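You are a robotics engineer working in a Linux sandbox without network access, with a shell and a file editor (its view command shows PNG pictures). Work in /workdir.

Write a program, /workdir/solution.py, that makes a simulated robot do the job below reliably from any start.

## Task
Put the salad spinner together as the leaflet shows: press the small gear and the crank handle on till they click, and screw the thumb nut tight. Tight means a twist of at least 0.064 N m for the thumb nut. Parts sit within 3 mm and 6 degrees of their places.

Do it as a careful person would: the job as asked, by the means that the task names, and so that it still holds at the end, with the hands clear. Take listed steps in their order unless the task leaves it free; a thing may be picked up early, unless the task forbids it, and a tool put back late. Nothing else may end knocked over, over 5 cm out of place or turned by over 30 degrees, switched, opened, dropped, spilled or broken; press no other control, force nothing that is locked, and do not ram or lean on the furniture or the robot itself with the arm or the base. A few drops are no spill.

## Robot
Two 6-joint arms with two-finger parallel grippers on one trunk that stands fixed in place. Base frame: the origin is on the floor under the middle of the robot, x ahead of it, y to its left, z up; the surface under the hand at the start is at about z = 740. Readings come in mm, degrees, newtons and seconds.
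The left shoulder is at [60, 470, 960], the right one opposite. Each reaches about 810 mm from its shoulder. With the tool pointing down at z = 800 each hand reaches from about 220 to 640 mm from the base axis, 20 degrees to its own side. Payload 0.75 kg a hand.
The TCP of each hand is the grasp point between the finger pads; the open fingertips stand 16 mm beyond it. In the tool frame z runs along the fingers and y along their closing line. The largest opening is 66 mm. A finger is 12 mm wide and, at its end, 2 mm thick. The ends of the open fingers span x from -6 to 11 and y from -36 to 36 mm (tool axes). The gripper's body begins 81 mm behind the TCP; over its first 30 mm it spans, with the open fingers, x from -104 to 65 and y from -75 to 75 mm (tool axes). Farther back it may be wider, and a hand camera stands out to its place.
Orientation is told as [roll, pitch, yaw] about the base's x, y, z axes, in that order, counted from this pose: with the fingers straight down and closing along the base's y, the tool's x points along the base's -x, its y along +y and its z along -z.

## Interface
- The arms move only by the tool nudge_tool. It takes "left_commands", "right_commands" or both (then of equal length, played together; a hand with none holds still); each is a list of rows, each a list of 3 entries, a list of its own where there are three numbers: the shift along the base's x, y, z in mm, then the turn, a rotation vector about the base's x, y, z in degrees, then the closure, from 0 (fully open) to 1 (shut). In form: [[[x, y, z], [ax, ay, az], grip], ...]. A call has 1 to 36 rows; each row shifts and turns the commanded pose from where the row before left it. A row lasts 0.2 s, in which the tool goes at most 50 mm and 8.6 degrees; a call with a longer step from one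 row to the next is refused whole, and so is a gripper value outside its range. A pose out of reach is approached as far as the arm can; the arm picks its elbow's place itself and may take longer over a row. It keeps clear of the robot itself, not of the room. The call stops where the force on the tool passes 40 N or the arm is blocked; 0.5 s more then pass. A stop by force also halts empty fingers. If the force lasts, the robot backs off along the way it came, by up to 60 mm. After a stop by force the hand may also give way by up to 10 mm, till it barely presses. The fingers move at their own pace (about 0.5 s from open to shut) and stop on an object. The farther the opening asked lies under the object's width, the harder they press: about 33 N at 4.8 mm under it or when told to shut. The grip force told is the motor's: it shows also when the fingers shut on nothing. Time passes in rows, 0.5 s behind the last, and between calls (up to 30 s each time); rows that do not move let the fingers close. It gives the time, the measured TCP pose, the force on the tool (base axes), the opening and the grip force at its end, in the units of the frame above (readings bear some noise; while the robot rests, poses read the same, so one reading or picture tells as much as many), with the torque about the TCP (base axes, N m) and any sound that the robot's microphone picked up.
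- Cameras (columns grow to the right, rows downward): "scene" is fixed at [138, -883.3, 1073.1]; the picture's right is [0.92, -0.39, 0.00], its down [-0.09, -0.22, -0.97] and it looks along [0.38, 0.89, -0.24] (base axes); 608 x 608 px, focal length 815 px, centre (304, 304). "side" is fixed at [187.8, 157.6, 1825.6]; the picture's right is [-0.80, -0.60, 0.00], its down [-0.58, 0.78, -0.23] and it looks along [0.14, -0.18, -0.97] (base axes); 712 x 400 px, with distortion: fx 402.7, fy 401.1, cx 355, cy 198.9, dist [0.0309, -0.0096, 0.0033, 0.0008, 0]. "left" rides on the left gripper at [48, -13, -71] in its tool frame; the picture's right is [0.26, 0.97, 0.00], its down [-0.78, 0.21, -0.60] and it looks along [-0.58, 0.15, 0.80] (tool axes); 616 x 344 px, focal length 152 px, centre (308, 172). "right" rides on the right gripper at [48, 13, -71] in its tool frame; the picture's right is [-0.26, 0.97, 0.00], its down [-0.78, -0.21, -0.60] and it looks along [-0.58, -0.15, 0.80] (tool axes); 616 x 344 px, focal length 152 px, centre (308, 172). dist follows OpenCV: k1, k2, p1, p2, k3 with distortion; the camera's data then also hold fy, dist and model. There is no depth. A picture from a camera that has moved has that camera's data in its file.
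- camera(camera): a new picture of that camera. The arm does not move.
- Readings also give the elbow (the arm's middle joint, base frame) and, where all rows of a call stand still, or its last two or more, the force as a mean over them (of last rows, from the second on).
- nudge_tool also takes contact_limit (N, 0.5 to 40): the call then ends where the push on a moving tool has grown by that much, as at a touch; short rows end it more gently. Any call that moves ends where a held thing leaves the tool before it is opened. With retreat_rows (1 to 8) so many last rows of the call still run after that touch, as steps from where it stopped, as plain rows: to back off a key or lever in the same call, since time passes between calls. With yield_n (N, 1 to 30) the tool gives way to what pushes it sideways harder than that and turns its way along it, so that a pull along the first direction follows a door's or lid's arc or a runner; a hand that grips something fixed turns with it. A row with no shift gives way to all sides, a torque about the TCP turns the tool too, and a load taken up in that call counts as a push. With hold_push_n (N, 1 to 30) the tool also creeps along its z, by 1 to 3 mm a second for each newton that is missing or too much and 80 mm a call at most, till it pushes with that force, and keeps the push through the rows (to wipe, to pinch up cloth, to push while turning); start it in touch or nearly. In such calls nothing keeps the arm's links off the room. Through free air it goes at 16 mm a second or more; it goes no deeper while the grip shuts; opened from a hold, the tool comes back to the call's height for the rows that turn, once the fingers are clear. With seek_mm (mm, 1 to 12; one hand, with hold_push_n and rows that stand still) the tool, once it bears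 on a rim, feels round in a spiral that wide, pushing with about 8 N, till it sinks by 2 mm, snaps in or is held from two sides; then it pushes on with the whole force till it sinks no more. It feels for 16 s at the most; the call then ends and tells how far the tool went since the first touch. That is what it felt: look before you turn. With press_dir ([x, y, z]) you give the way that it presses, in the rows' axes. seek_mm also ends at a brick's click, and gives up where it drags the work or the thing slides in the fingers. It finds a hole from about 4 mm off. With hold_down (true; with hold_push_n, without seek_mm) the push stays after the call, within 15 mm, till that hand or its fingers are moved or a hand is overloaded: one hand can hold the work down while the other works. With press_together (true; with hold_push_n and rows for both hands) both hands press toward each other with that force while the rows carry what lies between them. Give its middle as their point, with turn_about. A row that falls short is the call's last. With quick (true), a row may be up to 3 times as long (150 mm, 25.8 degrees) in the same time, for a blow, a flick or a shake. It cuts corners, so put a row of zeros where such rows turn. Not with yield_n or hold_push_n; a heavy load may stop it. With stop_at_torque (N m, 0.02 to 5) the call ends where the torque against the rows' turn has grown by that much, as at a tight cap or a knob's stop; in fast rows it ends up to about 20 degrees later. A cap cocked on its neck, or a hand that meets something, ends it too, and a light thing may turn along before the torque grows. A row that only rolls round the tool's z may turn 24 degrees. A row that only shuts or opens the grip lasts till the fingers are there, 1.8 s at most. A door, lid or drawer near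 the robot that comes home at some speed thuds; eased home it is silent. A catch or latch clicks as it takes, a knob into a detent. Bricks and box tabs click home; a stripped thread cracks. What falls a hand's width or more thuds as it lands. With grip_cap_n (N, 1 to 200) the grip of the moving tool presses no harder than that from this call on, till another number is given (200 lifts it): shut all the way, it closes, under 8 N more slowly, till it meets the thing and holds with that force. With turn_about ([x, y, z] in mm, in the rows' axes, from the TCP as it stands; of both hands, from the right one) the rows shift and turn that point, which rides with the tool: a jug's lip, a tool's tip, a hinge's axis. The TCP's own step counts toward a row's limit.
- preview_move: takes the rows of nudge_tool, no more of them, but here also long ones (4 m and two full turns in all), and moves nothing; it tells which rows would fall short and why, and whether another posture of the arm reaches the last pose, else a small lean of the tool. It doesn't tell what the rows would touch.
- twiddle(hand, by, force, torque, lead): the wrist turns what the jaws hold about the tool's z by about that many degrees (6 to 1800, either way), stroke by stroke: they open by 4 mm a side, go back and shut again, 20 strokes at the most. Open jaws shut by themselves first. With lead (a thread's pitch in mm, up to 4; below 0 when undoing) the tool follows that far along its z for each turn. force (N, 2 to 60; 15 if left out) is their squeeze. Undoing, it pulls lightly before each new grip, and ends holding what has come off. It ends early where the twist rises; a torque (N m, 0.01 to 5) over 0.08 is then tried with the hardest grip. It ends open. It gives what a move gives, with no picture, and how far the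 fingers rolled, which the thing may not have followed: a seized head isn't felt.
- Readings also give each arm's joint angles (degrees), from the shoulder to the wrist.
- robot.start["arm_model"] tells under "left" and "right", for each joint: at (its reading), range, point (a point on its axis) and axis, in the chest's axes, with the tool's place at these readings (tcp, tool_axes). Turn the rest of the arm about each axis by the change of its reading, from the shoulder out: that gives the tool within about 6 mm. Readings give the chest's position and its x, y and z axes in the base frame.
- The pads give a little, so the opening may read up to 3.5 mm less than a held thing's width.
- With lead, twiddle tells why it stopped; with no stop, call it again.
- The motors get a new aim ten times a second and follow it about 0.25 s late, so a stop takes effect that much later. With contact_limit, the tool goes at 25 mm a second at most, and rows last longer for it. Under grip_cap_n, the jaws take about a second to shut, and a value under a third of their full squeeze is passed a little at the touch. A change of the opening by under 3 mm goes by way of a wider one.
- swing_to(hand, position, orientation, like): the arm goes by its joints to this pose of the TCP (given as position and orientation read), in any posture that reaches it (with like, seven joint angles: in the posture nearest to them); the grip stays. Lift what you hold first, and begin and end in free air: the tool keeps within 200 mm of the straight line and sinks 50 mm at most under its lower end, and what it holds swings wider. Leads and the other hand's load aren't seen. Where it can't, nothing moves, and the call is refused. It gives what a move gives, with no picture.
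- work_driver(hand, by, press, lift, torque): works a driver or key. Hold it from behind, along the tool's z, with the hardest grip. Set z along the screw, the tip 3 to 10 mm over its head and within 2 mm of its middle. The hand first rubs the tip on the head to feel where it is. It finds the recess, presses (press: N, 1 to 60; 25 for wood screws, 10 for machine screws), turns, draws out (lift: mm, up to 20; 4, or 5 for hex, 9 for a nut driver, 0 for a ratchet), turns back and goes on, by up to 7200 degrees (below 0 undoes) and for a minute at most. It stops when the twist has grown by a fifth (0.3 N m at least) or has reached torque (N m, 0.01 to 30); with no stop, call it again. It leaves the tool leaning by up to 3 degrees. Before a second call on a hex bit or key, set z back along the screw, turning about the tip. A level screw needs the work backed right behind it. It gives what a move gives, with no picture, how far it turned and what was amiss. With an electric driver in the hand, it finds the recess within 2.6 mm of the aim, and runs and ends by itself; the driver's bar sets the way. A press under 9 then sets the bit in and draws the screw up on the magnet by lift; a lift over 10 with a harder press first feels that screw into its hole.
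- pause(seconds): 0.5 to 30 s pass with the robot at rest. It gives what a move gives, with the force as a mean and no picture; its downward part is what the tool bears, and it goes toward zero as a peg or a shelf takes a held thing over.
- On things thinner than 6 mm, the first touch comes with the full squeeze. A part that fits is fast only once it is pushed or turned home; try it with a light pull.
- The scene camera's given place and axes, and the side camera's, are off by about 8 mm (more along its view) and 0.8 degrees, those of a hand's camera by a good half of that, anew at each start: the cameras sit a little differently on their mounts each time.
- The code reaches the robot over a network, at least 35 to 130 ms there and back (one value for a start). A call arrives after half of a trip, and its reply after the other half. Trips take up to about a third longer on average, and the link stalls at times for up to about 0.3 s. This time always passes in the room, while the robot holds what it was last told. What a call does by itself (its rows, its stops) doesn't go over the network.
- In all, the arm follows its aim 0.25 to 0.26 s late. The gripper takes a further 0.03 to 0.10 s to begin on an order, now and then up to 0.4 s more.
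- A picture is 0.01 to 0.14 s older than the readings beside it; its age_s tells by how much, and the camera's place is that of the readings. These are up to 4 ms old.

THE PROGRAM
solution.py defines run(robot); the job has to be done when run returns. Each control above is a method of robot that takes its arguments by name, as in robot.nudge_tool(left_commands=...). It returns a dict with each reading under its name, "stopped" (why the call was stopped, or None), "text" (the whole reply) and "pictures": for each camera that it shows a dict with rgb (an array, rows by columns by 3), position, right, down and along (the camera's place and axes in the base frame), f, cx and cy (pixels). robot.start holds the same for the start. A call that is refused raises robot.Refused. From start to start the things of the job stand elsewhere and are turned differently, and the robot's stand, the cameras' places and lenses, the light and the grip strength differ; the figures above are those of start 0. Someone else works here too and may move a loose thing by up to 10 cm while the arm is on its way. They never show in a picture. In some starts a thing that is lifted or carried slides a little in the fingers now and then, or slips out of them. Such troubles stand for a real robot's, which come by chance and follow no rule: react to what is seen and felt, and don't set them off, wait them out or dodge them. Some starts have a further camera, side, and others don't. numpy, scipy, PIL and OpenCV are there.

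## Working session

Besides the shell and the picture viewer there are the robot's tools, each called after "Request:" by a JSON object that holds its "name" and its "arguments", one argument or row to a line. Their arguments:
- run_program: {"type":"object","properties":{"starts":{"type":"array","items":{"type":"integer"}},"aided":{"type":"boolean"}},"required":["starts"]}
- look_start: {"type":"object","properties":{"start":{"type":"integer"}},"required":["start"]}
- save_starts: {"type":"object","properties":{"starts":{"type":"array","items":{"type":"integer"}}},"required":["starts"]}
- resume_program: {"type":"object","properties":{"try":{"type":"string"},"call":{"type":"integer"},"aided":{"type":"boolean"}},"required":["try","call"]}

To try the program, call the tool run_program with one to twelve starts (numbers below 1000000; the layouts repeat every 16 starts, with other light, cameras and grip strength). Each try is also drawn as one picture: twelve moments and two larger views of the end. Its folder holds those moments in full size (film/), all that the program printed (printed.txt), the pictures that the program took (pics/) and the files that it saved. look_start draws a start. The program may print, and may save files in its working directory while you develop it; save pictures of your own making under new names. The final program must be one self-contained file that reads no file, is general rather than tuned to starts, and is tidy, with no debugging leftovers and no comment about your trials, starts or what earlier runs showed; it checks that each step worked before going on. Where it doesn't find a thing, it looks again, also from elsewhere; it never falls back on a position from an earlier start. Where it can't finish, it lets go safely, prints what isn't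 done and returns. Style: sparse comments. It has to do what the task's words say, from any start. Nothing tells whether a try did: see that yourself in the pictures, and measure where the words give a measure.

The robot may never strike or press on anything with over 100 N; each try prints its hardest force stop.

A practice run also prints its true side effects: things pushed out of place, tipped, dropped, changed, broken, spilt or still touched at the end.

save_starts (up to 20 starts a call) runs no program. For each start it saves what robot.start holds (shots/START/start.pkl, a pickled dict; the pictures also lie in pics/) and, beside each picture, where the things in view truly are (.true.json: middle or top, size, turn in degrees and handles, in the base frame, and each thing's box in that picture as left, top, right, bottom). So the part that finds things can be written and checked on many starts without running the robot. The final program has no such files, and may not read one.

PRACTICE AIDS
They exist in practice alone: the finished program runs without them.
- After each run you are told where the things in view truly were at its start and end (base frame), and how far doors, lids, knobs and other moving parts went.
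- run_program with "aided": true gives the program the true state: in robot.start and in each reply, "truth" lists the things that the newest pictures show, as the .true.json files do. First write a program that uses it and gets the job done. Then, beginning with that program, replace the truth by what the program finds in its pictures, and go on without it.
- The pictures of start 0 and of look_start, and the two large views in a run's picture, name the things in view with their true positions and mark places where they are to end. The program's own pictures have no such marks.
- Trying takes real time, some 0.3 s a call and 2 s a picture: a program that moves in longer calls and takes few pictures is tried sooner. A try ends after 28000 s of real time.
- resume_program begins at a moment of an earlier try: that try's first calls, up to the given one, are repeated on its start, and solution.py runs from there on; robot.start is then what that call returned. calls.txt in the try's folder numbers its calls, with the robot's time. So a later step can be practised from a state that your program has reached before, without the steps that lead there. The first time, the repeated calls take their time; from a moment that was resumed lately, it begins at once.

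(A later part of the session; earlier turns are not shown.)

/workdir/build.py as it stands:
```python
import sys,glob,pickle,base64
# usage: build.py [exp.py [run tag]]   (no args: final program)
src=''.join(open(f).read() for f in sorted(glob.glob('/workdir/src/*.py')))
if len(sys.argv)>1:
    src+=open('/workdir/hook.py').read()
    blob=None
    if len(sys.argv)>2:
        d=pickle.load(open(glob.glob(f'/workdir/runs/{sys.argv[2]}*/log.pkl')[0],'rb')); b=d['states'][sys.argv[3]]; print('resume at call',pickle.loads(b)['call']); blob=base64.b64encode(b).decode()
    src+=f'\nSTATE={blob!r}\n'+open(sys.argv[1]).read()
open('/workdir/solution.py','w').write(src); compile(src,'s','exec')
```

```bash
cd /workdir && ls && wc -l src/* && diff -rq src src_085; cat runs/086_start194/trace.txt | tail -150
```

```text
arm0.py
base.py
build.py
cal.pkl
cmd.txt
dev.py
e1.py
e10.py
e11.py
e2.py
e200.py
e201.py
e202.py
e203.py
e3.py
e4.py
e5.py
e6.py
e7.py
e8.py
e9.py
ed.py
fin.py
fing.pkl
fing.py
fing2.py
handle_set.pkl
handle_set2.pkl
hook.py
kin.py
kin_.py
lens2.py
lg.py
lidset.pkl
ls_.py
nut230.png
nutset.pkl
off.py
pics
plot.py
rp.py
runs
same.py
shots
sm.py
solution.py
solution_064.py
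solution_078.py
solution_081.py
src
src_061
src_063
src_064
src_070
src_074
src_078
src_080
src_085
src_old1
start0
sv.pkl
t1.py
t10.py
t100.py
t101.py
t102.py
t103.pkl
t103.py
t104.py
t105.pkl
t105.py
t106.py
t107.py
t108.py
t109.py
t11.py
t110.pkl
t110.py
t111.py
t112.py
t113.py
t114.py
t115.py
t12.py
t13.py
t14.py
t15.py
t16.py
t17.py
t18.py
t19.py
t2.py
t20.py
t21.py
t22.py
t23.py
t24.py
t25.py
t26.py
t27.py
t28.py
t29.py
t3.py
t30.py
t31.py
t32.py
t33.py
t34.py
t35.py
t36.py
t37.py
t38.py
t39.py
t4.py
t40.py
t41.py
t42.py
t43.py
t44.py
t45.py
t46.py
t47.py
t48.py
t49.py
t5.py
t50.py
t51.py
t52.py
t53.py
t54.py
t55.py
t56.py
t57.py
t58.py
t59.py
t6.py
t60.py
t61.py
t62.py
t63.py
t64.py
t65.py
t66.py
t67.py
t68.py
t69.py
t7.py
t70.py
t71.py
t72.py
t73.py
t74.py
t75.py
t76.py
t77.py
t78.py
t8.py
t80.py
t81.py
t82.py
t83.py
t84.py
t85.py
t86.py
t87.py
t88.py
t89.py
t9.py
t90.py
t91.py
t92.py
t93.py
t94.py
t95.py
t96.py
t97.py
t98.py
util.py
v
vis0.py
vis0_.py
x1.py
x10.py
x11.py
x12.py
x13.py
x14.py
x15.py
x16.py
x17.py
x18.py
x19.py
x2.py
x20.py
x21.py
x22.py
x23.py
x3.py
x4.py
x5.py
x6.py
x7.py
x8.py
x9.py
xr.py
  116 src/10_geometry.py
  175 src/20_vision.py
  117 src/30_shapes.py
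  203 src/35_find.py
  273 src/40_arm.py
  859 src/50_job.py
 1743 total
 110 bowl_change: 0.000
 115 measure: gap 25.5 off 0.2,-0.7 held 1.7,0.1,30.5 s0.30 w23.5 (358.7,30.0,776.8 y-48 t0.1) T(356,31 z777 y-136 t0) F0
 119 dip: (358.1,33.7,764.1 y-48 t1.4) T(356,34 z762 y-136 t2) F1
 125 push: 0.0 (359.2,30.5,748.4 y-48 t0.1) T(357,31 z748 y-136 t0) F-3
 126 measure: gap -3.0 off 0.7,-0.2 held 1.7,0.1,30.5 s0.30 w23.5 (359.2,30.5,748.4 y-48 t0.1) T(357,31 z748 y-136 t0) F-3
 129 push: 4 (359.2,30.2,748.6 y-48 t0.1) T(357,31 z749 y-136 t0) F-2
 134 seated: True (358.7,29.9,749.9 y0 t0.5 s0.94/204) rel 0.3,-0.7,-1.5 T(356,31 z749 y-136 t0)
== 2 at call 134 clock 169.6 pics 26 cpu 11 wall 120
 136 inspect: basket (358.8,29.7,750.1 y0 t0.5 s0.94/205) T(356,31 z749 y-136 t0)
 146 pick: disc (583.1,319.4,743.1 y0 t0.4 s1.00/205) l lean0 q6 5 str548 w10.7 held 2.3,0.0,25.7 T(580,320 z770 y-89 t0)
 149 measure: gap 48.9 off -1.6,0.1 held 2.1,-0.2,25.8 s0.76 w10.7 (357.1,30.2,857.0 y-40 t0.4) T(355,31 z857 y-130 t0) F-1
 150 bowl_change: 0.000
 155 measure: gap 13.0 off -0.3,0.5 held 2.4,0.1,25.9 s1.00 w10.7 (358.3,30.7,821.5 y-40 t0.5) T(356,31 z822 y-129 t0) F2
 161 dip: (357.9,31.3,809.4 y-40 t0.3) T(356,31 z809 y-129 t1) F0
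 164 push: 0.0 (359.4,29.7,806.7 y-40 t0.3) T(357,30 z807 y-129 t0) F-1
 165 measure: gap -1.4 off 0.7,-0.5 held 2.3,0.1,25.9 s0.99 w10.9 (359.4,29.7,806.7 y-40 t0.2) T(357,30 z807 y-129 t0) F-1
 168 push: 4 (359.7,29.2,806.5 y-40 t0.4) T(357,30 z806 y-129 t1) F0
 173 seated: True (359.0,29.2,806.5 y0 t0.4 s1.00/216) rel 0.3,-0.9,-1.7 T(357,31 z807 y-129 t0)
== 3 at call 173 clock 204.9 pics 34 cpu 11 wall 144
 177 inspect: disc (363.8,27.3,806.1 y-0 t0.2 s0.98/211) T(357,31 z807 y-129 t0)
 187 pick: lid (556.3,-165.5,742.4 y-90 t0.7 s0.87/152) r lean8 q6 -64 str570 w29.6 held 4.4,0.0,26.8 T(553,-159 z769 y-90 t0)
   [190] heard: thud
Trouble DROP lid 173 T(507,-120 z743 y-97 t3)
Trouble: left.
 195 seated: False (556.3,-165.5,742.4 y-90 t0.7 s0.87/152) rel 192.4,-192.8,-76.8 T(507,-120 z743 y-97 t3)
 197 inspect: disc (363.3,26.8,805.8 y-0 t0.4 s0.97/214) T(357,31 z807 y-129 t0)
 211 pick: lid (511.6,-122.8,747.8 y-97 t3.3 s0.88/153) r lean11 q6 -54 str546 w29.4 held 4.1,-0.0,25.9 T(507,-119 z767 y-96 t3)
 214 measure: gap 59.8 off -0.9,-2.0 held 4.2,0.0,26.1 s0.70 w29.4 (362.6,25.1,878.4 y-121 t1.4) T(355,28 z877 y-120 t1) F-1
 215 bowl_change: 0.000
 219 measure: gap 39.3 off -0.4,-0.4 held 4.2,-0.2,26.0 s0.70 w29.4 (363.0,26.7,858.1 y-121 t0.3) T(355,29 z857 y-121 t1) F2
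 222 dip: (362.8,26.9,846.6 y-121 t0.5) T(355,30 z847 y-121 t0) F1
 231 push: 0.0 (363.0,28.7,818.7 y-121 t0.5) T(355,31 z820 y-121 t0) F-2
 232 measure: gap 0.1 off -1.7,0.1 held 6.1,0.1,26.0 s0.75 w29.4 (361.8,27.2,818.5 y-121 t0.5) T(355,31 z820 y-121 t0) F-2
 235 push: 4 (361.9,27.5,818.6 y-121 t0.5) T(356,32 z819 y-121 t0) F0
 240 seated: True (361.8,27.8,819.0 y-121 t0.2 s0.91/203) rel -1.6,0.9,0.2 T(355,32 z820 y-121 t0)
== 4 at call 240 clock 271.4 pics 48 cpu 12 wall 191
== 5 at call 240 clock 271.4 pics 48 cpu 12 wall 191
 242 inspect: lid (362.1,28.0,819.0 y-122 t0.2 s0.91/204) T(355,32 z820 y-121 t0)
 251 pick: gear (375.6,-168.1,743.7 y22 t0.0 s0.80/74) r lean8 q6 -1 str413 w31.0 held 5.9,-0.0,18.8 T(371,-164 z769 y-37 t0)
   [254] heard: thud
Trouble DROP gear 150 T(369,-149 z744 y-36 t0)
Trouble: left.
 259 inspect: lid (361.9,28.2,818.9 y-121 t0.2 s0.91/200) T(355,32 z820 y-121 t0)
 268 pick: gear (373.3,-152.9,743.5 y24 t0.1 s0.83/69) r lean8 q6 -1 str421 w31.1 held 2.8,-0.0,18.5 T(371,-147 z771 y-36 t0)
 272 measure: gap 25.6 off 0.1,-2.3 held 2.6,-0.2,19.5 s0.85 w31.1 (361.6,24.9,865.0 y36 t3.0) T(354,28 z866 y-23 t1) F0 on (361.8,27.4,818.0 y-121 t0.5 s1.00/120)
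 276 measure: gap 16.0 off -0.0,0.9 held 2.4,-0.2,19.7 s0.87 w31.1 (361.6,27.9,855.6 y37 t0.5) T(354,30 z856 y-22 t2) F2 on (361.8,27.3,818.2 y-121 t0.4 s1.00/98)
 277 dip: (360.6,26.0,849.1 y37 t0.2) T(353,29 z850 y-22 t2) F5
 279 push: 0.0 (361.7,27.8,849.1 y37 t0.2) T(354,31 z850 y-22 t2) F4
 280 measure: gap 9.6 off -1.6,-0.8 held 2.3,-0.2,19.8 s0.95 w31.1 (361.7,27.9,849.0 y37 t0.6) T(354,31 z850 y-22 t2) F4 on (363.4,28.8,818.8 y-121 t0.3 s1.00/92)
 283 measure: gap 18.6 off -1.1,0.2 held 2.3,-0.2,19.7 s0.86 w31.1 (362.2,28.7,858.2 y37 t0.5) T(355,32 z860 y-22 t2) F1 on (363.4,28.6,818.7 y-121 t0.2 s1.00/104)
 285 dip: (365.2,29.8,847.9 y38 t0.7) T(358,33 z850 y-22 t2) F4
   [286] heard: snap
 288 push: 0.0 (364.3,29.1,839.3 y37 t0.5) T(357,32 z841 y-22 t1) F2
 293 seated: True (363.3,28.4,839.6 y7 t0.0 s0.93/74) rel -0.1,-0.1,-0.1 T(356,31 z841 y-22 t0)
== 6 at call 293 clock 325.2 pics 58 cpu 14 wall 233
 295 inspect: lid (362.5,27.6,819.2 y-122 t0.1 s0.82/174) T(356,31 z820 y-121 t0)
 304 pick: wheel (381.9,-316.2,744.4 y-18 t0.5 s0.72/244) r lean0 q6 -137 str357 w20.8 held 2.0,0.0,26.3 T(388,-316 z769 y-17 t0)
   [306] heard: thud
Trouble DROP wheel 62 T(389,-316 z744 y-17 t0)
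Trouble: left.
 312 inspect: lid (362.3,27.9,819.3 y-122 t0.2 s0.85/213) T(356,31 z820 y-121 t0)
 321 pick: wheel (382.9,-315.9,744.3 y-18 t0.4 s0.73/257) r lean0 q6 -137 str359 w21.0 held 1.4,0.0,25.9 T(390,-314 z767 y-17 t0)
 324 measure: gap 52.9 off 0.7,-1.8 held 1.8,0.2,26.5 s0.82 w21.0 (337.0,-16.0,893.1 y-120 t1.9) T(326,-20 z892 y-120 t2) F-2 on (362.6,27.6,819.4 y-122 t0.1 s0.99/107)
 327 measure: gap 40.8 off 0.5,0.2 held 1.8,0.1,26.4 s0.82 w21.0 (336.2,-13.9,881.2 y-121 t0.1) T(325,-19 z881 y-121 t0) F2 on (362.1,27.8,819.3 y-122 t0.0 s1.00/145)
 328 dip: (334.9,-16.0,869.1 y-121 t1.2) T(324,-21 z869 y-121 t1) F1
 334 push: 0.0 (335.6,-14.9,840.2 y-121 t0.0) T(325,-20 z841 y-120 t0) F3
 335 measure: gap 0.3 off 0.1,-0.4 held 1.6,0.1,26.4 s0.63 w21.0 (335.7,-14.8,840.2 y-120 t0.4) T(325,-20 z841 y-120 t0) F3 on (362.1,27.6,819.2 y-122 t0.2 s0.84/142)
 338 push: 4 (335.9,-15.2,840.1 y-121 t0.1) T(324,-20 z841 y-120 t0) F-1
 343 seated: True (335.4,-15.3,840.3 y-120 t0.3 s0.73/200) rel -0.2,-1.0,0.3 T(324,-20 z841 y-120 t0)
== 7 at call 343 clock 389.0 pics 67 cpu 17 wall 282
 345 inspect: wheel (335.5,-15.1,840.6 y-120 t0.3 s0.76/203) T(324,-20 z841 y-120 t0)
 354 pick: nut (316.3,-421.5,739.4 y0 t0.0 s0.86/51) r lean0 q6 -0 str265 w26.8 held 5.1,-0.0,18.7 T(314,-418 z764 y40 t0)
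 358 measure: gap 26.7 off 0.3,1.4 held 4.9,0.1,18.2 s0.81 w26.8 (336.2,-14.3,896.7 y48 t0.1) T(330,-11 z897 y88 t0) F2 on (335.9,-15.3,840.0 y-121 t0.6 s0.80/195)
 362 measure: gap 8.1 off 0.2,0.3 held 4.4,0.2,19.2 s0.74 w26.8 (335.8,-15.5,878.2 y48 t0.1) T(330,-12 z880 y88 t0) F2 on (335.7,-15.3,840.4 y-120 t0.8 s0.82/202)
 363 dip: (335.1,-16.6,871.3 y48 t0.7) T(329,-13 z873 y88 t1) F2
 366 push: 0.0 (335.6,-15.5,869.4 y48 t0.1) T(329,-12 z871 y88 t0) F-1
 367 measure: gap -0.3 off -0.6,0.1 held 4.8,0.3,18.3 s0.79 w26.8 (335.3,-15.8,870.3 y48 t0.1) T(330,-12 z871 y88 t0) F-1 on (335.9,-15.5,840.7 y-120 t0.6 s0.82/208)
 370 push: 4 (335.4,-16.0,871.0 y48 t0.1) T(329,-12 z872 y87 t0) F-2
 374 seated: True (335.1,-16.2,871.2 y0 t0.0 s0.95/53) rel -0.8,-0.3,0.5 T(329,-12 z871 y87 t0)
== 8 at call 374 clock 421.0 pics 73 cpu 18 wall 306
 377 inspect: wheel (335.9,-15.5,840.2 y-120 t0.3 s0.66/174) T(325,-21 z841 y-120 t0)
 377 find_nut: (335.5,-15.6,869.7 y0 t0.0 s0.96/55) T(329,-12 z871 y87 t0)
 384 roll: 300 tcp 336.1,-14.6,885.0 q6 149 T-0.01 F-1 w26.5 T(329,-11 z873 y148 t2) T(358,30 z819 y-125 t2)
 389 roll: 299 tcp 334.0,-14.0,885.3 q6 149 T0.02 F0 w26.8 T(327,-13 z869 y-149 t1) T(356,30 z820 y-124 t1)
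 394 roll: 300 tcp 335.0,-13.7,886.8 q6 150 T0.02 F-1 w26.1 T(328,-14 z870 y-89 t1) T(358,28 z821 y-125 t1)
 399 roll: 300 tcp 334.6,-15.0,881.7 q6 150 T0.0 F-0 w26.3 T(328,-15 z867 y-26 t0) T(357,27 z820 y-125 t0)
 404 roll: 300 tcp 335.5,-16.6,882.5 q6 150 T0.01 F-1 w26.4 T(329,-16 z866 y37 t0) T(359,26 z821 y-126 t0)
 409 roll: 300 tcp 335.3,-15.5,885.6 q6 150 T-0.01 F-0 w26.0 T(329,-15 z866 y98 t0) T(358,26 z821 y-126 t0)
 414 roll: 300 tcp 336.3,-15.6,883.9 q6 150 T0.01 F0 w26.0 T(329,-15 z864 y159 t1) T(359,26 z819 y-126 t1)
   [419] stopped in row 10 (right hand): the torque grew by the amount asked; the commanded pose is now the measured one
 419 roll: 300 tcp 334.9,-14.6,883.4 q6 -72 T-0.04 F3 w26.2 T(327,-10 z863 y82 t0) T(359,30 z820 y-128 t0)
 422 find_nut: (333.6,-13.3,862.2 y-0 t0.0 s0.67/53) T(327,-10 z863 y82 t0)
 426 roll: 2 tcp 333.6,-13.7,882.9 q6 -71 T0.12 F11 w25.9 T(327,-10 z863 y81 t0) T(358,30 z820 y-128 t0)
 427 roll: 2 tcp 334.0,-13.4,882.7 q6 -69 T0.2 F11 w26.0 T(327,-10 z863 y80 t0) T(359,30 z820 y-129 t0)
 428 roll: 2 tcp 334.2,-12.6,882.5 q6 -66 T0.2 F11 w26.0 T(328,-9 z863 y79 t0) T(360,30 z820 y-130 t0)
 433 inspect: wheel (334.2,-12.4,841.0 y-132 t0.1 s0.73/189) T(321,-16 z841 y-132 t0)
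 433 find_nut: (333.4,-12.6,863.8 y0 t0.0 s0.81/46) T(328,-9 z863 y79 t0)
== 9 at call 433 clock 535.0 pics 76 cpu 19 wall 423
== 10 at call 433 clock 535.0 pics 76 cpu 19 wall 423
 435 inspect: wheel (334.3,-12.4,840.5 y-132 t0.1 s0.72/189) T(321,-16 z841 y-132 t0)
 444 pick: handle (294.1,-224.9,740.3 y-0 t0.1 s0.93/53) r lean0 q6 -0 str342 w22.5 held 1.4,0.0,27.1 T(290,-222 z767 y-102 t0)
   [447] heard: thud
Trouble DROP handle 219 T(306,-51 z737 y-94 t83)
Trouble: left.
 452 inspect: wheel (334.4,-12.3,840.7 y-132 t0.1 s0.73/191) T(321,-16 z841 y-132 t0)
 485 search: handle (704.8,-555.2,741.8 y-0 t0.0 s0.43/10) T(306,-51 z737 y-94 t83)
 517 search: handle (282.1,-21.2,742.3 y0 t0.0 s0.39/14) T(306,-51 z737 y-94 t83)
   [521] stopped in row 3 (right hand): the force on the tool passed its limit at 55 N (the readings are from after the stop); the commanded pose is now the measured one
Trouble: stopped in row 3 (right hand): the force on the tool passed its limit at 55 N (the readings are from after the stop); the commanded pose is now the measured one.
 528 search: handle (314.1,-39.6,751.5 y171 t83.0 s1.00/41) T(306,-51 z737 y-94 t83)
 536 lower: BLOCKED 1.8,2.1,3.5
 554 search: handle (312.7,-39.5,751.3 y165 t83.0 s1.00/42) T(303,-51 z733 y-27 t83)
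Trouble: the handle could not be gripped.
 578 inspect: wheel (322.6,19.8,840.5 y-160 t0.4 s0.75/198) T(307,19 z841 y-160 t0)
 584 search: handle (307.8,-38.3,751.4 y162 t83.0 s1.00/41) T(297,-50 z733 y-24 t83)
 590 lower: BLOCKED 1.4,4.0,7.4
 596 lower: BLOCKED 1.4,2.7,15.5
 602 lower: BLOCKED 1.3,2.3,6.8
 609 lower: BLOCKED 2.5,1.7,8.0
 616 lower: BLOCKED 1.9,2.3,6.9
Trouble: the handle could not be gripped.
 626 search: wheel (389.5,14.1,841.6 y-146 t0.2 s0.55/86) T(380,10 z841 y-146 t0)
 629 inspect: wheel (394.6,11.7,840.7 y-147 t0.2 s0.70/184) T(380,10 z841 y-146 t0)
 636 lower: BLOCKED 0.0,2.3,6.9
 642 lower: BLOCKED 2.0,2.9,9.3
 648 search: handle (307.7,-38.4,751.4 y162 t83.0 s1.00/41) T(297,-50 z733 y-24 t83)
 654 lower: BLOCKED 1.9,2.4,7.7
 664 pick: handle (307.5,-38.0,749.6 y162 t82.9 s0.91/69) r lean0 q6 167 str474 w22.3 held 28.0,-0.0,8.5 T(299,-51 z758 y-27 t83)
Trouble: the handle has fallen over.
 665 free_place: 424.0,-240.0,744.0
 675 push: 0.0 (426.2,-238.6,753.8 y-117 t82.7) T(436,-242 z737 y55 t83) F2
 680 search: handle (427.2,-237.2,752.5 y-116 t83.1 s0.97/35) T(437,-240 z737 y51 t83)
 689 pick: handle (427.5,-237.0,754.1 y-116 t82.9 s0.97/63) r lean35 q6 37 str526 w22.5 held 19.3,0.0,22.7 T(436,-240 z761 y52 t83)
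 689 free_place: 428.0,-248.0,744.0
 700 push: 0.0 (429.4,-247.5,744.1 y21 t0.3) T(425,-243 z744 y141 t1) F-2
 705 search: handle (428.6,-247.0,743.4 y-0 t0.1 s1.00/36) T(425,-243 z744 y141 t0)
 707 inspect: wheel (411.5,-2.0,841.0 y-126 t0.1 s0.60/152) T(400,-6 z841 y-125 t0)
 720 pick: handle (370.2,-219.5,744.9 y-0 t0.0 s1.00/59) r lean0 q6 -0 str403 w21.8 held 3.1,-0.0,27.2 T(366,-215 z769 y140 t0)
 723 measure: gap 39.1 off -0.6,-2.0 held 3.4,0.5,22.8 s0.65 w21.8 (382.1,-44.3,901.2 y14 t4.2) T(378,-39 z896 y155 t1) F-2 on (411.8,-1.9,840.7 y-126 t0.2 s0.80/33)
 726 measure: gap 26.0 off 0.4,2.0 held 3.2,0.7,23.3 s0.98 w21.8 (382.8,-41.3,888.2 y14 t1.0) T(379,-36 z882 y154 t4) F1 on (411.2,-2.6,840.9 y-125 t0.4 s0.84/27)
 731 dip: (381.9,-42.9,876.6 y14 t1.9) T(378,-37 z871 y154 t5) F3
 732 lid_under_handle: t0.4 s0.93 T(427,48 z820 y-116 t0) T(399,-6 z840 y-125 t1)
 733 push: 0.0 (381.1,-43.1,875.7 y14 t2.3) T(377,-37 z869 y155 t6) F-1
 734 lid_under_handle: t0.9 s0.94 T(426,48 z819 y-115 t0) T(399,-6 z840 y-125 t1)
   [735] heard: snap
 736 push: 0.0 (379.7,-44.5,865.7 y14 t1.2) T(376,-39 z861 y154 t2) F1
 737 lid_under_handle: t0.7 s0.95 T(426,48 z819 y-115 t1) T(399,-7 z839 y-125 t2)
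 737 press_on_pin: True
 742 seated: True (382.4,-41.5,864.4 y-0 t0.1 s0.83/43) rel -1.0,0.4,1.8 T(377,-37 z863 y154 t0)
== 11 at call 742 clock 980.7 pics 144 cpu 36 wall 703
```

```bash
cd /workdir && python3 build.py && awk 'length>120' solution.py; wc -l solution.py; cp solution.py solution_087.py; python3 -m pyflakes solution.py 2>&1 | head; grep -n "truth\|open(\|pickle" solution.py
```

```text
1743 solution.py
python3.13: No module named pyflakes
```

Request:
{"name": "run_program", "arguments": {
  "starts": [270,271,272,273,274,275,276,277,278,279,280,281]
}}

```text
start 270: the program ran to its end; ended at 454 s after 393 calls; force stops 0; side effects: none; picture: runs/087_start270/film.png
truly, at the start (base frame, mm): spinner bowl middle [486.0, 50.0, 783.0], turned -173.0 degrees; spinner basket middle [475.0, 373.0, 776.0], turned -84.0 degrees; drive disc middle [638.0, 285.0, 766.0], turned -84.0 degrees; spinner lid middle [606.0, -231.0, 771.0], turned -85.0 degrees; crank wheel middle [445.0, -324.0, 762.0], turned -90.0 degrees; small gear middle [446.0, -80.0, 747.0], turned 88.0 degrees; thumb nut middle [349.0, -287.0, 747.0], turned 167.0 degrees; crank handle middle [491.0, -450.0, 755.0], turned -14.0 degrees; black parts tray middle [540.0, -255.0, 746.0], turned -90.0 degrees; grey parts tray middle [555.0, 332.0, 746.0], turned -84.0 degrees
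truly, at the end (base frame, mm): spinner bowl middle [411.0, 1.0, 783.0], turned -172.0 degrees; spinner basket middle [411.0, 1.0, 781.0], turned -129.0 degrees; drive disc middle [411.0, 0.0, 829.0], turned -124.0 degrees; spinner lid middle [410.0, 0.0, 847.0], turned -124.0 degrees; crank wheel middle [376.0, -50.0, 859.0], turned -126.0 degrees; small gear middle [411.0, 0.0, 848.0], turned 48.0 degrees; thumb nut middle [381.0, -42.0, 870.0], turned -174.0 degrees; crank handle middle [353.0, -81.0, 878.0], turned 37.0 degrees; black parts tray middle [540.0, -255.0, 746.0], turned -90.0 degrees; grey parts tray middle [555.0, 332.0, 746.0], turned -84.0 degrees; green napkin middle [548.0, -586.0, 758.0]
The salad spinner is put together.

start 271: the program ran to its end; ended at 478 s after 416 calls; force stops 0; side effects: none; picture: runs/087_start271/film.png
truly, at the start (base frame, mm): spinner bowl middle [512.0, 53.0, 783.0], turned 179.0 degrees; spinner basket middle [375.0, 384.0, 776.0], turned -96.0 degrees; drive disc middle [516.0, 264.0, 766.0], turned -96.0 degrees; spinner lid middle [491.0, -214.0, 771.0], turned -87.0 degrees; crank wheel middle [332.0, -299.0, 762.0], turned -51.0 degrees; small gear middle [510.0, -364.0, 751.0], turned 118.0 degrees; thumb nut middle [269.0, 54.0, 747.0], turned -4.0 degrees; crank handle middle [417.0, -396.0, 759.0], turned 115.0 degrees; black parts tray middle [432.0, -262.0, 746.0], turned -87.0 degrees; grey parts tray middle [444.0, 326.0, 746.0], turned -96.0 degrees
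truly, at the end (base frame, mm): spinner bowl middle [360.0, -4.0, 783.0], turned 176.0 degrees; spinner basket middle [360.0, -4.0, 781.0], turned -137.0 degrees; drive disc middle [360.0, -5.0, 829.0], turned -147.0 degrees; spinner lid middle [359.0, -5.0, 847.0], turned -128.0 degrees; crank wheel middle [322.0, -52.0, 859.0], turned -126.0 degrees; small gear middle [360.0, -5.0, 848.0], turned -117.0 degrees; thumb nut middle [328.0, -45.0, 870.0], turned -20.0 degrees; crank handle middle [299.0, -83.0, 878.0], turned -119.0 degrees; grey parts tray middle [444.0, 326.0, 746.0], turned -96.0 degrees; black parts tray middle [432.0, -262.0, 746.0], turned -87.0 degrees; green napkin middle [447.0, -586.0, 758.0]
The salad spinner is put together.

start 272: the program ran to its end; ended at 536 s after 443 calls; force stops 0; side effects: none; picture: runs/087_start272/film.png
truly, at the start (base frame, mm): spinner bowl middle [516.0, -26.0, 783.0], turned 6.0 degrees; spinner basket middle [367.0, 336.0, 776.0], turned -89.0 degrees; drive disc middle [521.0, 232.0, 766.0], turned -89.0 degrees; spinner lid middle [497.0, -257.0, 771.0], turned -91.0 degrees; crank wheel middle [304.0, -365.0, 762.0], turned 93.0 degrees; small gear middle [381.0, 18.0, 747.0], turned -8.0 degrees; thumb nut middle [266.0, 21.0, 747.0], turned -18.0 degrees; crank handle middle [389.0, -103.0, 755.0], turned -173.0 degrees; black parts tray middle [434.0, -301.0, 746.0], turned -91.0 degrees; grey parts tray middle [443.0, 286.0, 746.0], turned -89.0 degrees
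truly, at the end (base frame, mm): spinner bowl middle [379.0, 1.0, 783.0], turned 9.0 degrees; spinner basket middle [379.0, 1.0, 781.0], turned -113.0 degrees; drive disc middle [380.0, 0.0, 829.0], turned -116.0 degrees; spinner lid middle [379.0, -1.0, 847.0], turned -137.0 degrees; crank wheel middle [334.0, -40.0, 859.0], turned -148.0 degrees; small gear middle [380.0, 0.0, 848.0], turned 55.0 degrees; thumb nut middle [342.0, -35.0, 870.0], turned -33.0 degrees; crank handle middle [302.0, -61.0, 878.0], turned -162.0 degrees; black parts tray middle [433.0, -298.0, 746.0], turned -91.0 degrees; grey parts tray middle [443.0, 286.0, 746.0], turned -89.0 degrees; green napkin middle [447.0, -636.0, 758.0]
The salad spinner is put together.

start 273: the program ran to its end; ended at 492 s after 396 calls; force stops 0; side effects: none; picture: runs/087_start273/film.png
truly, at the start (base frame, mm): spinner bowl middle [465.0, 35.0, 783.0], turned -90.0 degrees; spinner basket middle [353.0, 382.0, 776.0], turned -89.0 degrees; drive disc middle [508.0, 280.0, 766.0], turned -89.0 degrees; spinner lid middle [502.0, -210.0, 771.0], turned -90.0 degrees; crank wheel middle [320.0, -308.0, 762.0], turned 27.0 degrees; small gear middle [314.0, -216.0, 751.0], turned -148.0 degrees; thumb nut middle [330.0, -71.0, 747.0], turned -135.0 degrees; crank handle middle [391.0, -416.0, 755.0], turned -20.0 degrees; black parts tray middle [440.0, -255.0, 746.0], turned -90.0 degrees; grey parts tray middle [429.0, 334.0, 746.0], turned -89.0 degrees
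truly, at the end (base frame, mm): spinner bowl middle [372.0, -3.0, 783.0], turned -91.0 degrees; spinner basket middle [372.0, -3.0, 781.0], turned -130.0 degrees; drive disc middle [371.0, -4.0, 829.0], turned -127.0 degrees; spinner lid middle [371.0, -4.0, 847.0], turned -133.0 degrees; crank wheel middle [330.0, -49.0, 859.0], turned -129.0 degrees; small gear middle [371.0, -4.0, 848.0], turned -33.0 degrees; thumb nut middle [336.0, -41.0, 870.0], turned -146.0 degrees; crank handle middle [306.0, -79.0, 878.0], turned 29.0 degrees; grey parts tray middle [429.0, 334.0, 746.0], turned -89.0 degrees; black parts tray middle [447.0, -253.0, 746.0], turned -91.0 degrees; green napkin middle [447.0, -586.0, 758.0]
The salad spinner is put together.

start 274: the program ran to its end; ended at 493 s after 409 calls; force stops 0; side effects: none; picture: runs/087_start274/film.png
truly, at the start (base frame, mm): spinner bowl middle [555.0, 84.0, 783.0], turned -99.0 degrees; spinner basket middle [423.0, 420.0, 776.0], turned -88.0 degrees; drive disc middle [580.0, 321.0, 766.0], turned -88.0 degrees; spinner lid middle [552.0, -160.0, 771.0], turned -90.0 degrees; crank wheel middle [388.0, -316.0, 762.0], turned -17.0 degrees; small gear middle [365.0, 28.0, 747.0], turned -134.0 degrees; thumb nut middle [291.0, -65.0, 747.0], turned 2.0 degrees; crank handle middle [290.0, -222.0, 755.0], turned -103.0 degrees; black parts tray middle [490.0, -205.0, 746.0], turned -90.0 degrees
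truly, at the end (base frame, mm): spinner bowl middle [355.0, 26.0, 783.0], turned -98.0 degrees; spinner basket middle [354.0, 25.0, 781.0], turned -131.0 degrees; drive disc middle [355.0, 27.0, 829.0], turned -130.0 degrees; spinner lid middle [355.0, 26.0, 847.0], turned -130.0 degrees; crank wheel middle [317.0, -20.0, 859.0], turned -128.0 degrees; small gear middle [355.0, 27.0, 848.0], turned -55.0 degrees; thumb nut middle [322.0, -12.0, 870.0], turned 5.0 degrees; crank handle middle [293.0, -50.0, 878.0], turned -89.0 degrees; grey parts tray middle [500.0, 373.0, 746.0], turned -88.0 degrees; black parts tray middle [490.0, -205.0, 746.0], turned -90.0 degrees; green napkin middle [497.0, -536.0, 758.0]
The salad spinner is put together.

start 275: the program ran to its end; ended at 450 s after 370 calls; force stops 0; side effects: none; picture: runs/087_start275/film.png
truly, at the start (base frame, mm): spinner bowl middle [445.0, 73.0, 783.0], turned -105.0 degrees; spinner basket middle [426.0, 444.0, 776.0], turned -98.0 degrees; drive disc middle [562.0, 318.0, 766.0], turned -98.0 degrees; spinner lid middle [552.0, -160.0, 771.0], turned -90.0 degrees; crank wheel middle [377.0, -290.0, 762.0], turned 84.0 degrees; small gear middle [423.0, -117.0, 751.0], turned 126.0 degrees; thumb nut middle [516.0, -333.0, 751.0], turned -117.0 degrees; crank handle middle [560.0, -287.0, 759.0], turned 79.0 degrees; black parts tray middle [490.0, -205.0, 746.0], turned -90.0 degrees
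truly, at the end (base frame, mm): spinner bowl middle [360.0, 30.0, 783.0], turned -102.0 degrees; spinner basket middle [360.0, 30.0, 781.0], turned -147.0 degrees; drive disc middle [360.0, 29.0, 829.0], turned -134.0 degrees; spinner lid middle [359.0, 29.0, 847.0], turned -131.0 degrees; crank wheel middle [320.0, -16.0, 859.0], turned -133.0 degrees; small gear middle [360.0, 29.0, 848.0], turned 44.0 degrees; thumb nut middle [326.0, -10.0, 870.0], turned 15.0 degrees; crank handle middle [294.0, -44.0, 878.0], turned 120.0 degrees; grey parts tray middle [493.0, 384.0, 746.0], turned -98.0 degrees; black parts tray middle [490.0, -205.0, 746.0], turned -90.0 degrees; green napkin middle [497.0, -536.0, 758.0]
The salad spinner is put together.

start 276: the program ran to its end; ended at 449 s after 388 calls; force stops 0; side effects: none; picture: runs/087_start276/film.png
truly, at the start (base frame, mm): spinner bowl middle [420.0, -29.0, 783.0], turned 83.0 degrees; spinner basket middle [429.0, 288.0, 776.0], turned -89.0 degrees; drive disc middle [584.0, 187.0, 766.0], turned -89.0 degrees; spinner lid middle [552.0, -310.0, 771.0], turned -90.0 degrees; crank wheel middle [372.0, -429.0, 762.0], turned 149.0 degrees; small gear middle [306.0, -170.0, 747.0], turned -55.0 degrees; thumb nut middle [422.0, -301.0, 751.0], turned -22.0 degrees; crank handle middle [334.0, -263.0, 759.0], turned -91.0 degrees; black parts tray middle [490.0, -355.0, 746.0], turned -90.0 degrees; grey parts tray middle [505.0, 240.0, 746.0], turned -89.0 degrees
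truly, at the end (base frame, mm): spinner bowl middle [362.0, -9.0, 783.0], turned 84.0 degrees; spinner basket middle [362.0, -9.0, 781.0], turned -119.0 degrees; drive disc middle [362.0, -9.0, 829.0], turned -118.0 degrees; spinner lid middle [362.0, -9.0, 847.0], turned -135.0 degrees; crank wheel middle [320.0, -51.0, 859.0], turned -137.0 degrees; small gear middle [362.0, -9.0, 848.0], turned -48.0 degrees; thumb nut middle [327.0, -45.0, 870.0], turned 0.0 degrees; crank handle middle [292.0, -78.0, 878.0], turned -78.0 degrees; black parts tray middle [490.0, -355.0, 746.0], turned -90.0 degrees; grey parts tray middle [505.0, 240.0, 746.0], turned -89.0 degrees
The salad spinner is put together.

start 277: the program ran to its end; ended at 472 s after 410 calls; force stops 0; side effects: none; picture: runs/087_start277/film.png
truly, at the start (base frame, mm): spinner bowl middle [515.0, -15.0, 783.0], turned -90.0 degrees; spinner basket middle [439.0, 306.0, 776.0], turned -93.0 degrees; drive disc middle [586.0, 192.0, 766.0], turned -93.0 degrees; spinner lid middle [552.0, -260.0, 771.0], turned -90.0 degrees; crank wheel middle [383.0, -359.0, 762.0], turned -7.0 degrees; small gear middle [365.0, 42.0, 747.0], turned 97.0 degrees; thumb nut middle [377.0, -127.0, 747.0], turned 94.0 degrees; crank handle middle [333.0, -274.0, 759.0], turned 179.0 degrees; grey parts tray middle [511.0, 251.0, 746.0], turned -93.0 degrees; black parts tray middle [490.0, -305.0, 746.0], turned -90.0 degrees
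truly, at the end (base frame, mm): spinner bowl middle [357.0, 5.0, 783.0], turned -90.0 degrees; spinner basket middle [357.0, 5.0, 781.0], turned -115.0 degrees; drive disc middle [357.0, 5.0, 829.0], turned -69.0 degrees; spinner lid middle [357.0, 5.0, 847.0], turned -130.0 degrees; crank wheel middle [318.0, -41.0, 859.0], turned -126.0 degrees; small gear middle [357.0, 5.0, 848.0], turned 119.0 degrees; thumb nut middle [324.0, -34.0, 870.0], turned 62.0 degrees; crank handle middle [296.0, -73.0, 878.0], turned 153.0 degrees; black parts tray middle [490.0, -305.0, 746.0], turned -90.0 degrees; grey parts tray middle [511.0, 251.0, 746.0], turned -93.0 degrees; green napkin middle [498.0, -636.0, 758.0]
The salad spinner is put together.

start 278: the program ran to its end; ended at 477 s after 408 calls; force stops 0; side effects: none; picture: runs/087_start278/film.png
truly, at the start (base frame, mm): spinner bowl middle [438.0, 41.0, 783.0], turned -95.0 degrees; spinner basket middle [481.0, 384.0, 776.0], turned -93.0 degrees; drive disc middle [628.0, 270.0, 766.0], turned -93.0 degrees; spinner lid middle [612.0, -194.0, 772.0], turned -179.0 degrees; crank wheel middle [548.0, -439.0, 759.0], turned 70.0 degrees; small gear middle [413.0, -134.0, 751.0], turned 110.0 degrees; thumb nut middle [470.0, -276.0, 751.0], turned 93.0 degrees; crank handle middle [489.0, -140.0, 759.0], turned 122.0 degrees; black parts tray middle [544.0, -255.0, 746.0], turned -90.0 degrees; grey parts tray middle [553.0, 330.0, 746.0], turned -93.0 degrees
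truly, at the end (base frame, mm): spinner bowl middle [403.0, -8.0, 783.0], turned -97.0 degrees; spinner basket middle [403.0, -9.0, 781.0], turned -136.0 degrees; drive disc middle [404.0, -8.0, 829.0], turned -132.0 degrees; spinner lid middle [405.0, -8.0, 847.0], turned -134.0 degrees; crank wheel middle [363.0, -51.0, 859.0], turned -134.0 degrees; small gear middle [404.0, -8.0, 848.0], turned 97.0 degrees; thumb nut middle [370.0, -45.0, 870.0], turned 113.0 degrees; crank handle middle [337.0, -79.0, 878.0], turned 99.0 degrees; grey parts tray middle [553.0, 330.0, 746.0], turned -93.0 degrees; black parts tray middle [545.0, -253.0, 746.0], turned -90.0 degrees; green napkin middle [547.0, -586.0, 758.0]
The salad spinner is put together.

start 279: the program ran to its end; ended at 527 s after 434 calls; force stops 0; side effects: none; picture: runs/087_start279/film.png
truly, at the start (base frame, mm): spinner bowl middle [519.0, 132.0, 783.0], turned -84.0 degrees; spinner basket middle [428.0, 493.0, 776.0], turned -93.0 degrees; drive disc middle [574.0, 379.0, 766.0], turned -93.0 degrees; spinner lid middle [553.0, -98.0, 771.0], turned -92.0 degrees; crank wheel middle [390.0, -200.0, 762.0], turned 84.0 degrees; small gear middle [320.0, 231.0, 747.0], turned -152.0 degrees; thumb nut middle [347.0, -80.0, 751.0], turned 165.0 degrees; crank handle middle [604.0, -217.0, 759.0], turned 73.0 degrees; black parts tray middle [490.0, -141.0, 746.0], turned -92.0 degrees
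truly, at the end (base frame, mm): spinner bowl middle [359.0, 97.0, 783.0], turned -87.0 degrees; spinner basket middle [359.0, 97.0, 781.0], turned -148.0 degrees; drive disc middle [359.0, 97.0, 829.0], turned -136.0 degrees; spinner lid middle [359.0, 98.0, 847.0], turned -115.0 degrees; crank wheel middle [334.0, 44.0, 859.0], turned -114.0 degrees; small gear middle [359.0, 97.0, 848.0], turned -161.0 degrees; thumb nut middle [338.0, 52.0, 870.0], turned 44.0 degrees; crank handle middle [319.0, 9.0, 878.0], turned 110.0 degrees; grey parts tray middle [500.0, 439.0, 746.0], turned -93.0 degrees; black parts tray middle [490.0, -141.0, 746.0], turned -92.0 degrees; green napkin middle [498.0, -486.0, 758.0]
The salad spinner is put together.

start 280: the program ran to its end; ended at 470 s after 397 calls; force stops 0; side effects: none; picture: runs/087_start280/film.png
truly, at the start (base frame, mm): spinner bowl middle [522.0, -18.0, 783.0], turned -84.0 degrees; spinner basket middle [434.0, 330.0, 776.0], turned -91.0 degrees; drive disc middle [585.0, 223.0, 766.0], turned -91.0 degrees; spinner lid middle [540.0, -243.0, 771.0], turned -86.0 degrees; crank wheel middle [370.0, -371.0, 762.0], turned -131.0 degrees; small gear middle [370.0, 37.0, 747.0], turned 30.0 degrees; thumb nut middle [547.0, -378.0, 751.0], turned -62.0 degrees; crank handle middle [477.0, -377.0, 759.0], turned -174.0 degrees; black parts tray middle [481.0, -291.0, 746.0], turned -86.0 degrees; grey parts tray middle [508.0, 279.0, 746.0], turned -91.0 degrees
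truly, at the end (base frame, mm): spinner bowl middle [376.0, -3.0, 783.0], turned -86.0 degrees; spinner basket middle [376.0, -3.0, 781.0], turned -134.0 degrees; drive disc middle [377.0, -3.0, 829.0], turned -116.0 degrees; spinner lid middle [378.0, -3.0, 847.0], turned -135.0 degrees; crank wheel middle [336.0, -46.0, 859.0], turned -135.0 degrees; small gear middle [377.0, -3.0, 848.0], turned 33.0 degrees; thumb nut middle [342.0, -39.0, 870.0], turned -29.0 degrees; crank handle middle [308.0, -73.0, 878.0], turned -129.0 degrees; black parts tray middle [481.0, -291.0, 746.0], turned -86.0 degrees; grey parts tray middle [508.0, 279.0, 746.0], turned -91.0 degrees; green napkin middle [497.0, -636.0, 758.0]
The salad spinner is put together.

start 281: the program ran to its end; ended at 520 s after 453 calls; force stops 0; side effects: none; picture: runs/087_start281/film.png
truly, at the start (base frame, mm): spinner bowl middle [465.0, 35.0, 783.0], turned -90.0 degrees; spinner basket middle [377.0, 353.0, 776.0], turned -93.0 degrees; drive disc middle [525.0, 240.0, 766.0], turned -93.0 degrees; spinner lid middle [516.0, -257.0, 771.0], turned 138.0 degrees; crank wheel middle [313.0, -335.0, 762.0], turned 134.0 degrees; small gear middle [505.0, -88.0, 747.0], turned -100.0 degrees; thumb nut middle [286.0, 12.0, 747.0], turned 60.0 degrees; crank handle middle [286.0, -138.0, 759.0], turned 164.0 degrees; black parts tray middle [440.0, -255.0, 746.0], turned -90.0 degrees; grey parts tray middle [450.0, 299.0, 746.0], turned -93.0 degrees
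truly, at the end (base frame, mm): spinner bowl middle [369.0, 7.0, 783.0], turned -90.0 degrees; spinner basket middle [370.0, 7.0, 781.0], turned -130.0 degrees; drive disc middle [370.0, 7.0, 829.0], turned -124.0 degrees; spinner lid middle [369.0, 6.0, 847.0], turned -133.0 degrees; crank wheel middle [328.0, -37.0, 859.0], turned -138.0 degrees; small gear middle [370.0, 7.0, 848.0], turned -135.0 degrees; thumb nut middle [335.0, -31.0, 870.0], turned 41.0 degrees; crank handle middle [299.0, -63.0, 878.0], turned 68.0 degrees; black parts tray middle [440.0, -256.0, 746.0], turned -90.0 degrees; grey parts tray middle [450.0, 299.0, 746.0], turned -93.0 degrees; green napkin middle [447.0, -586.0, 758.0]
The salad spinner is put together.
```

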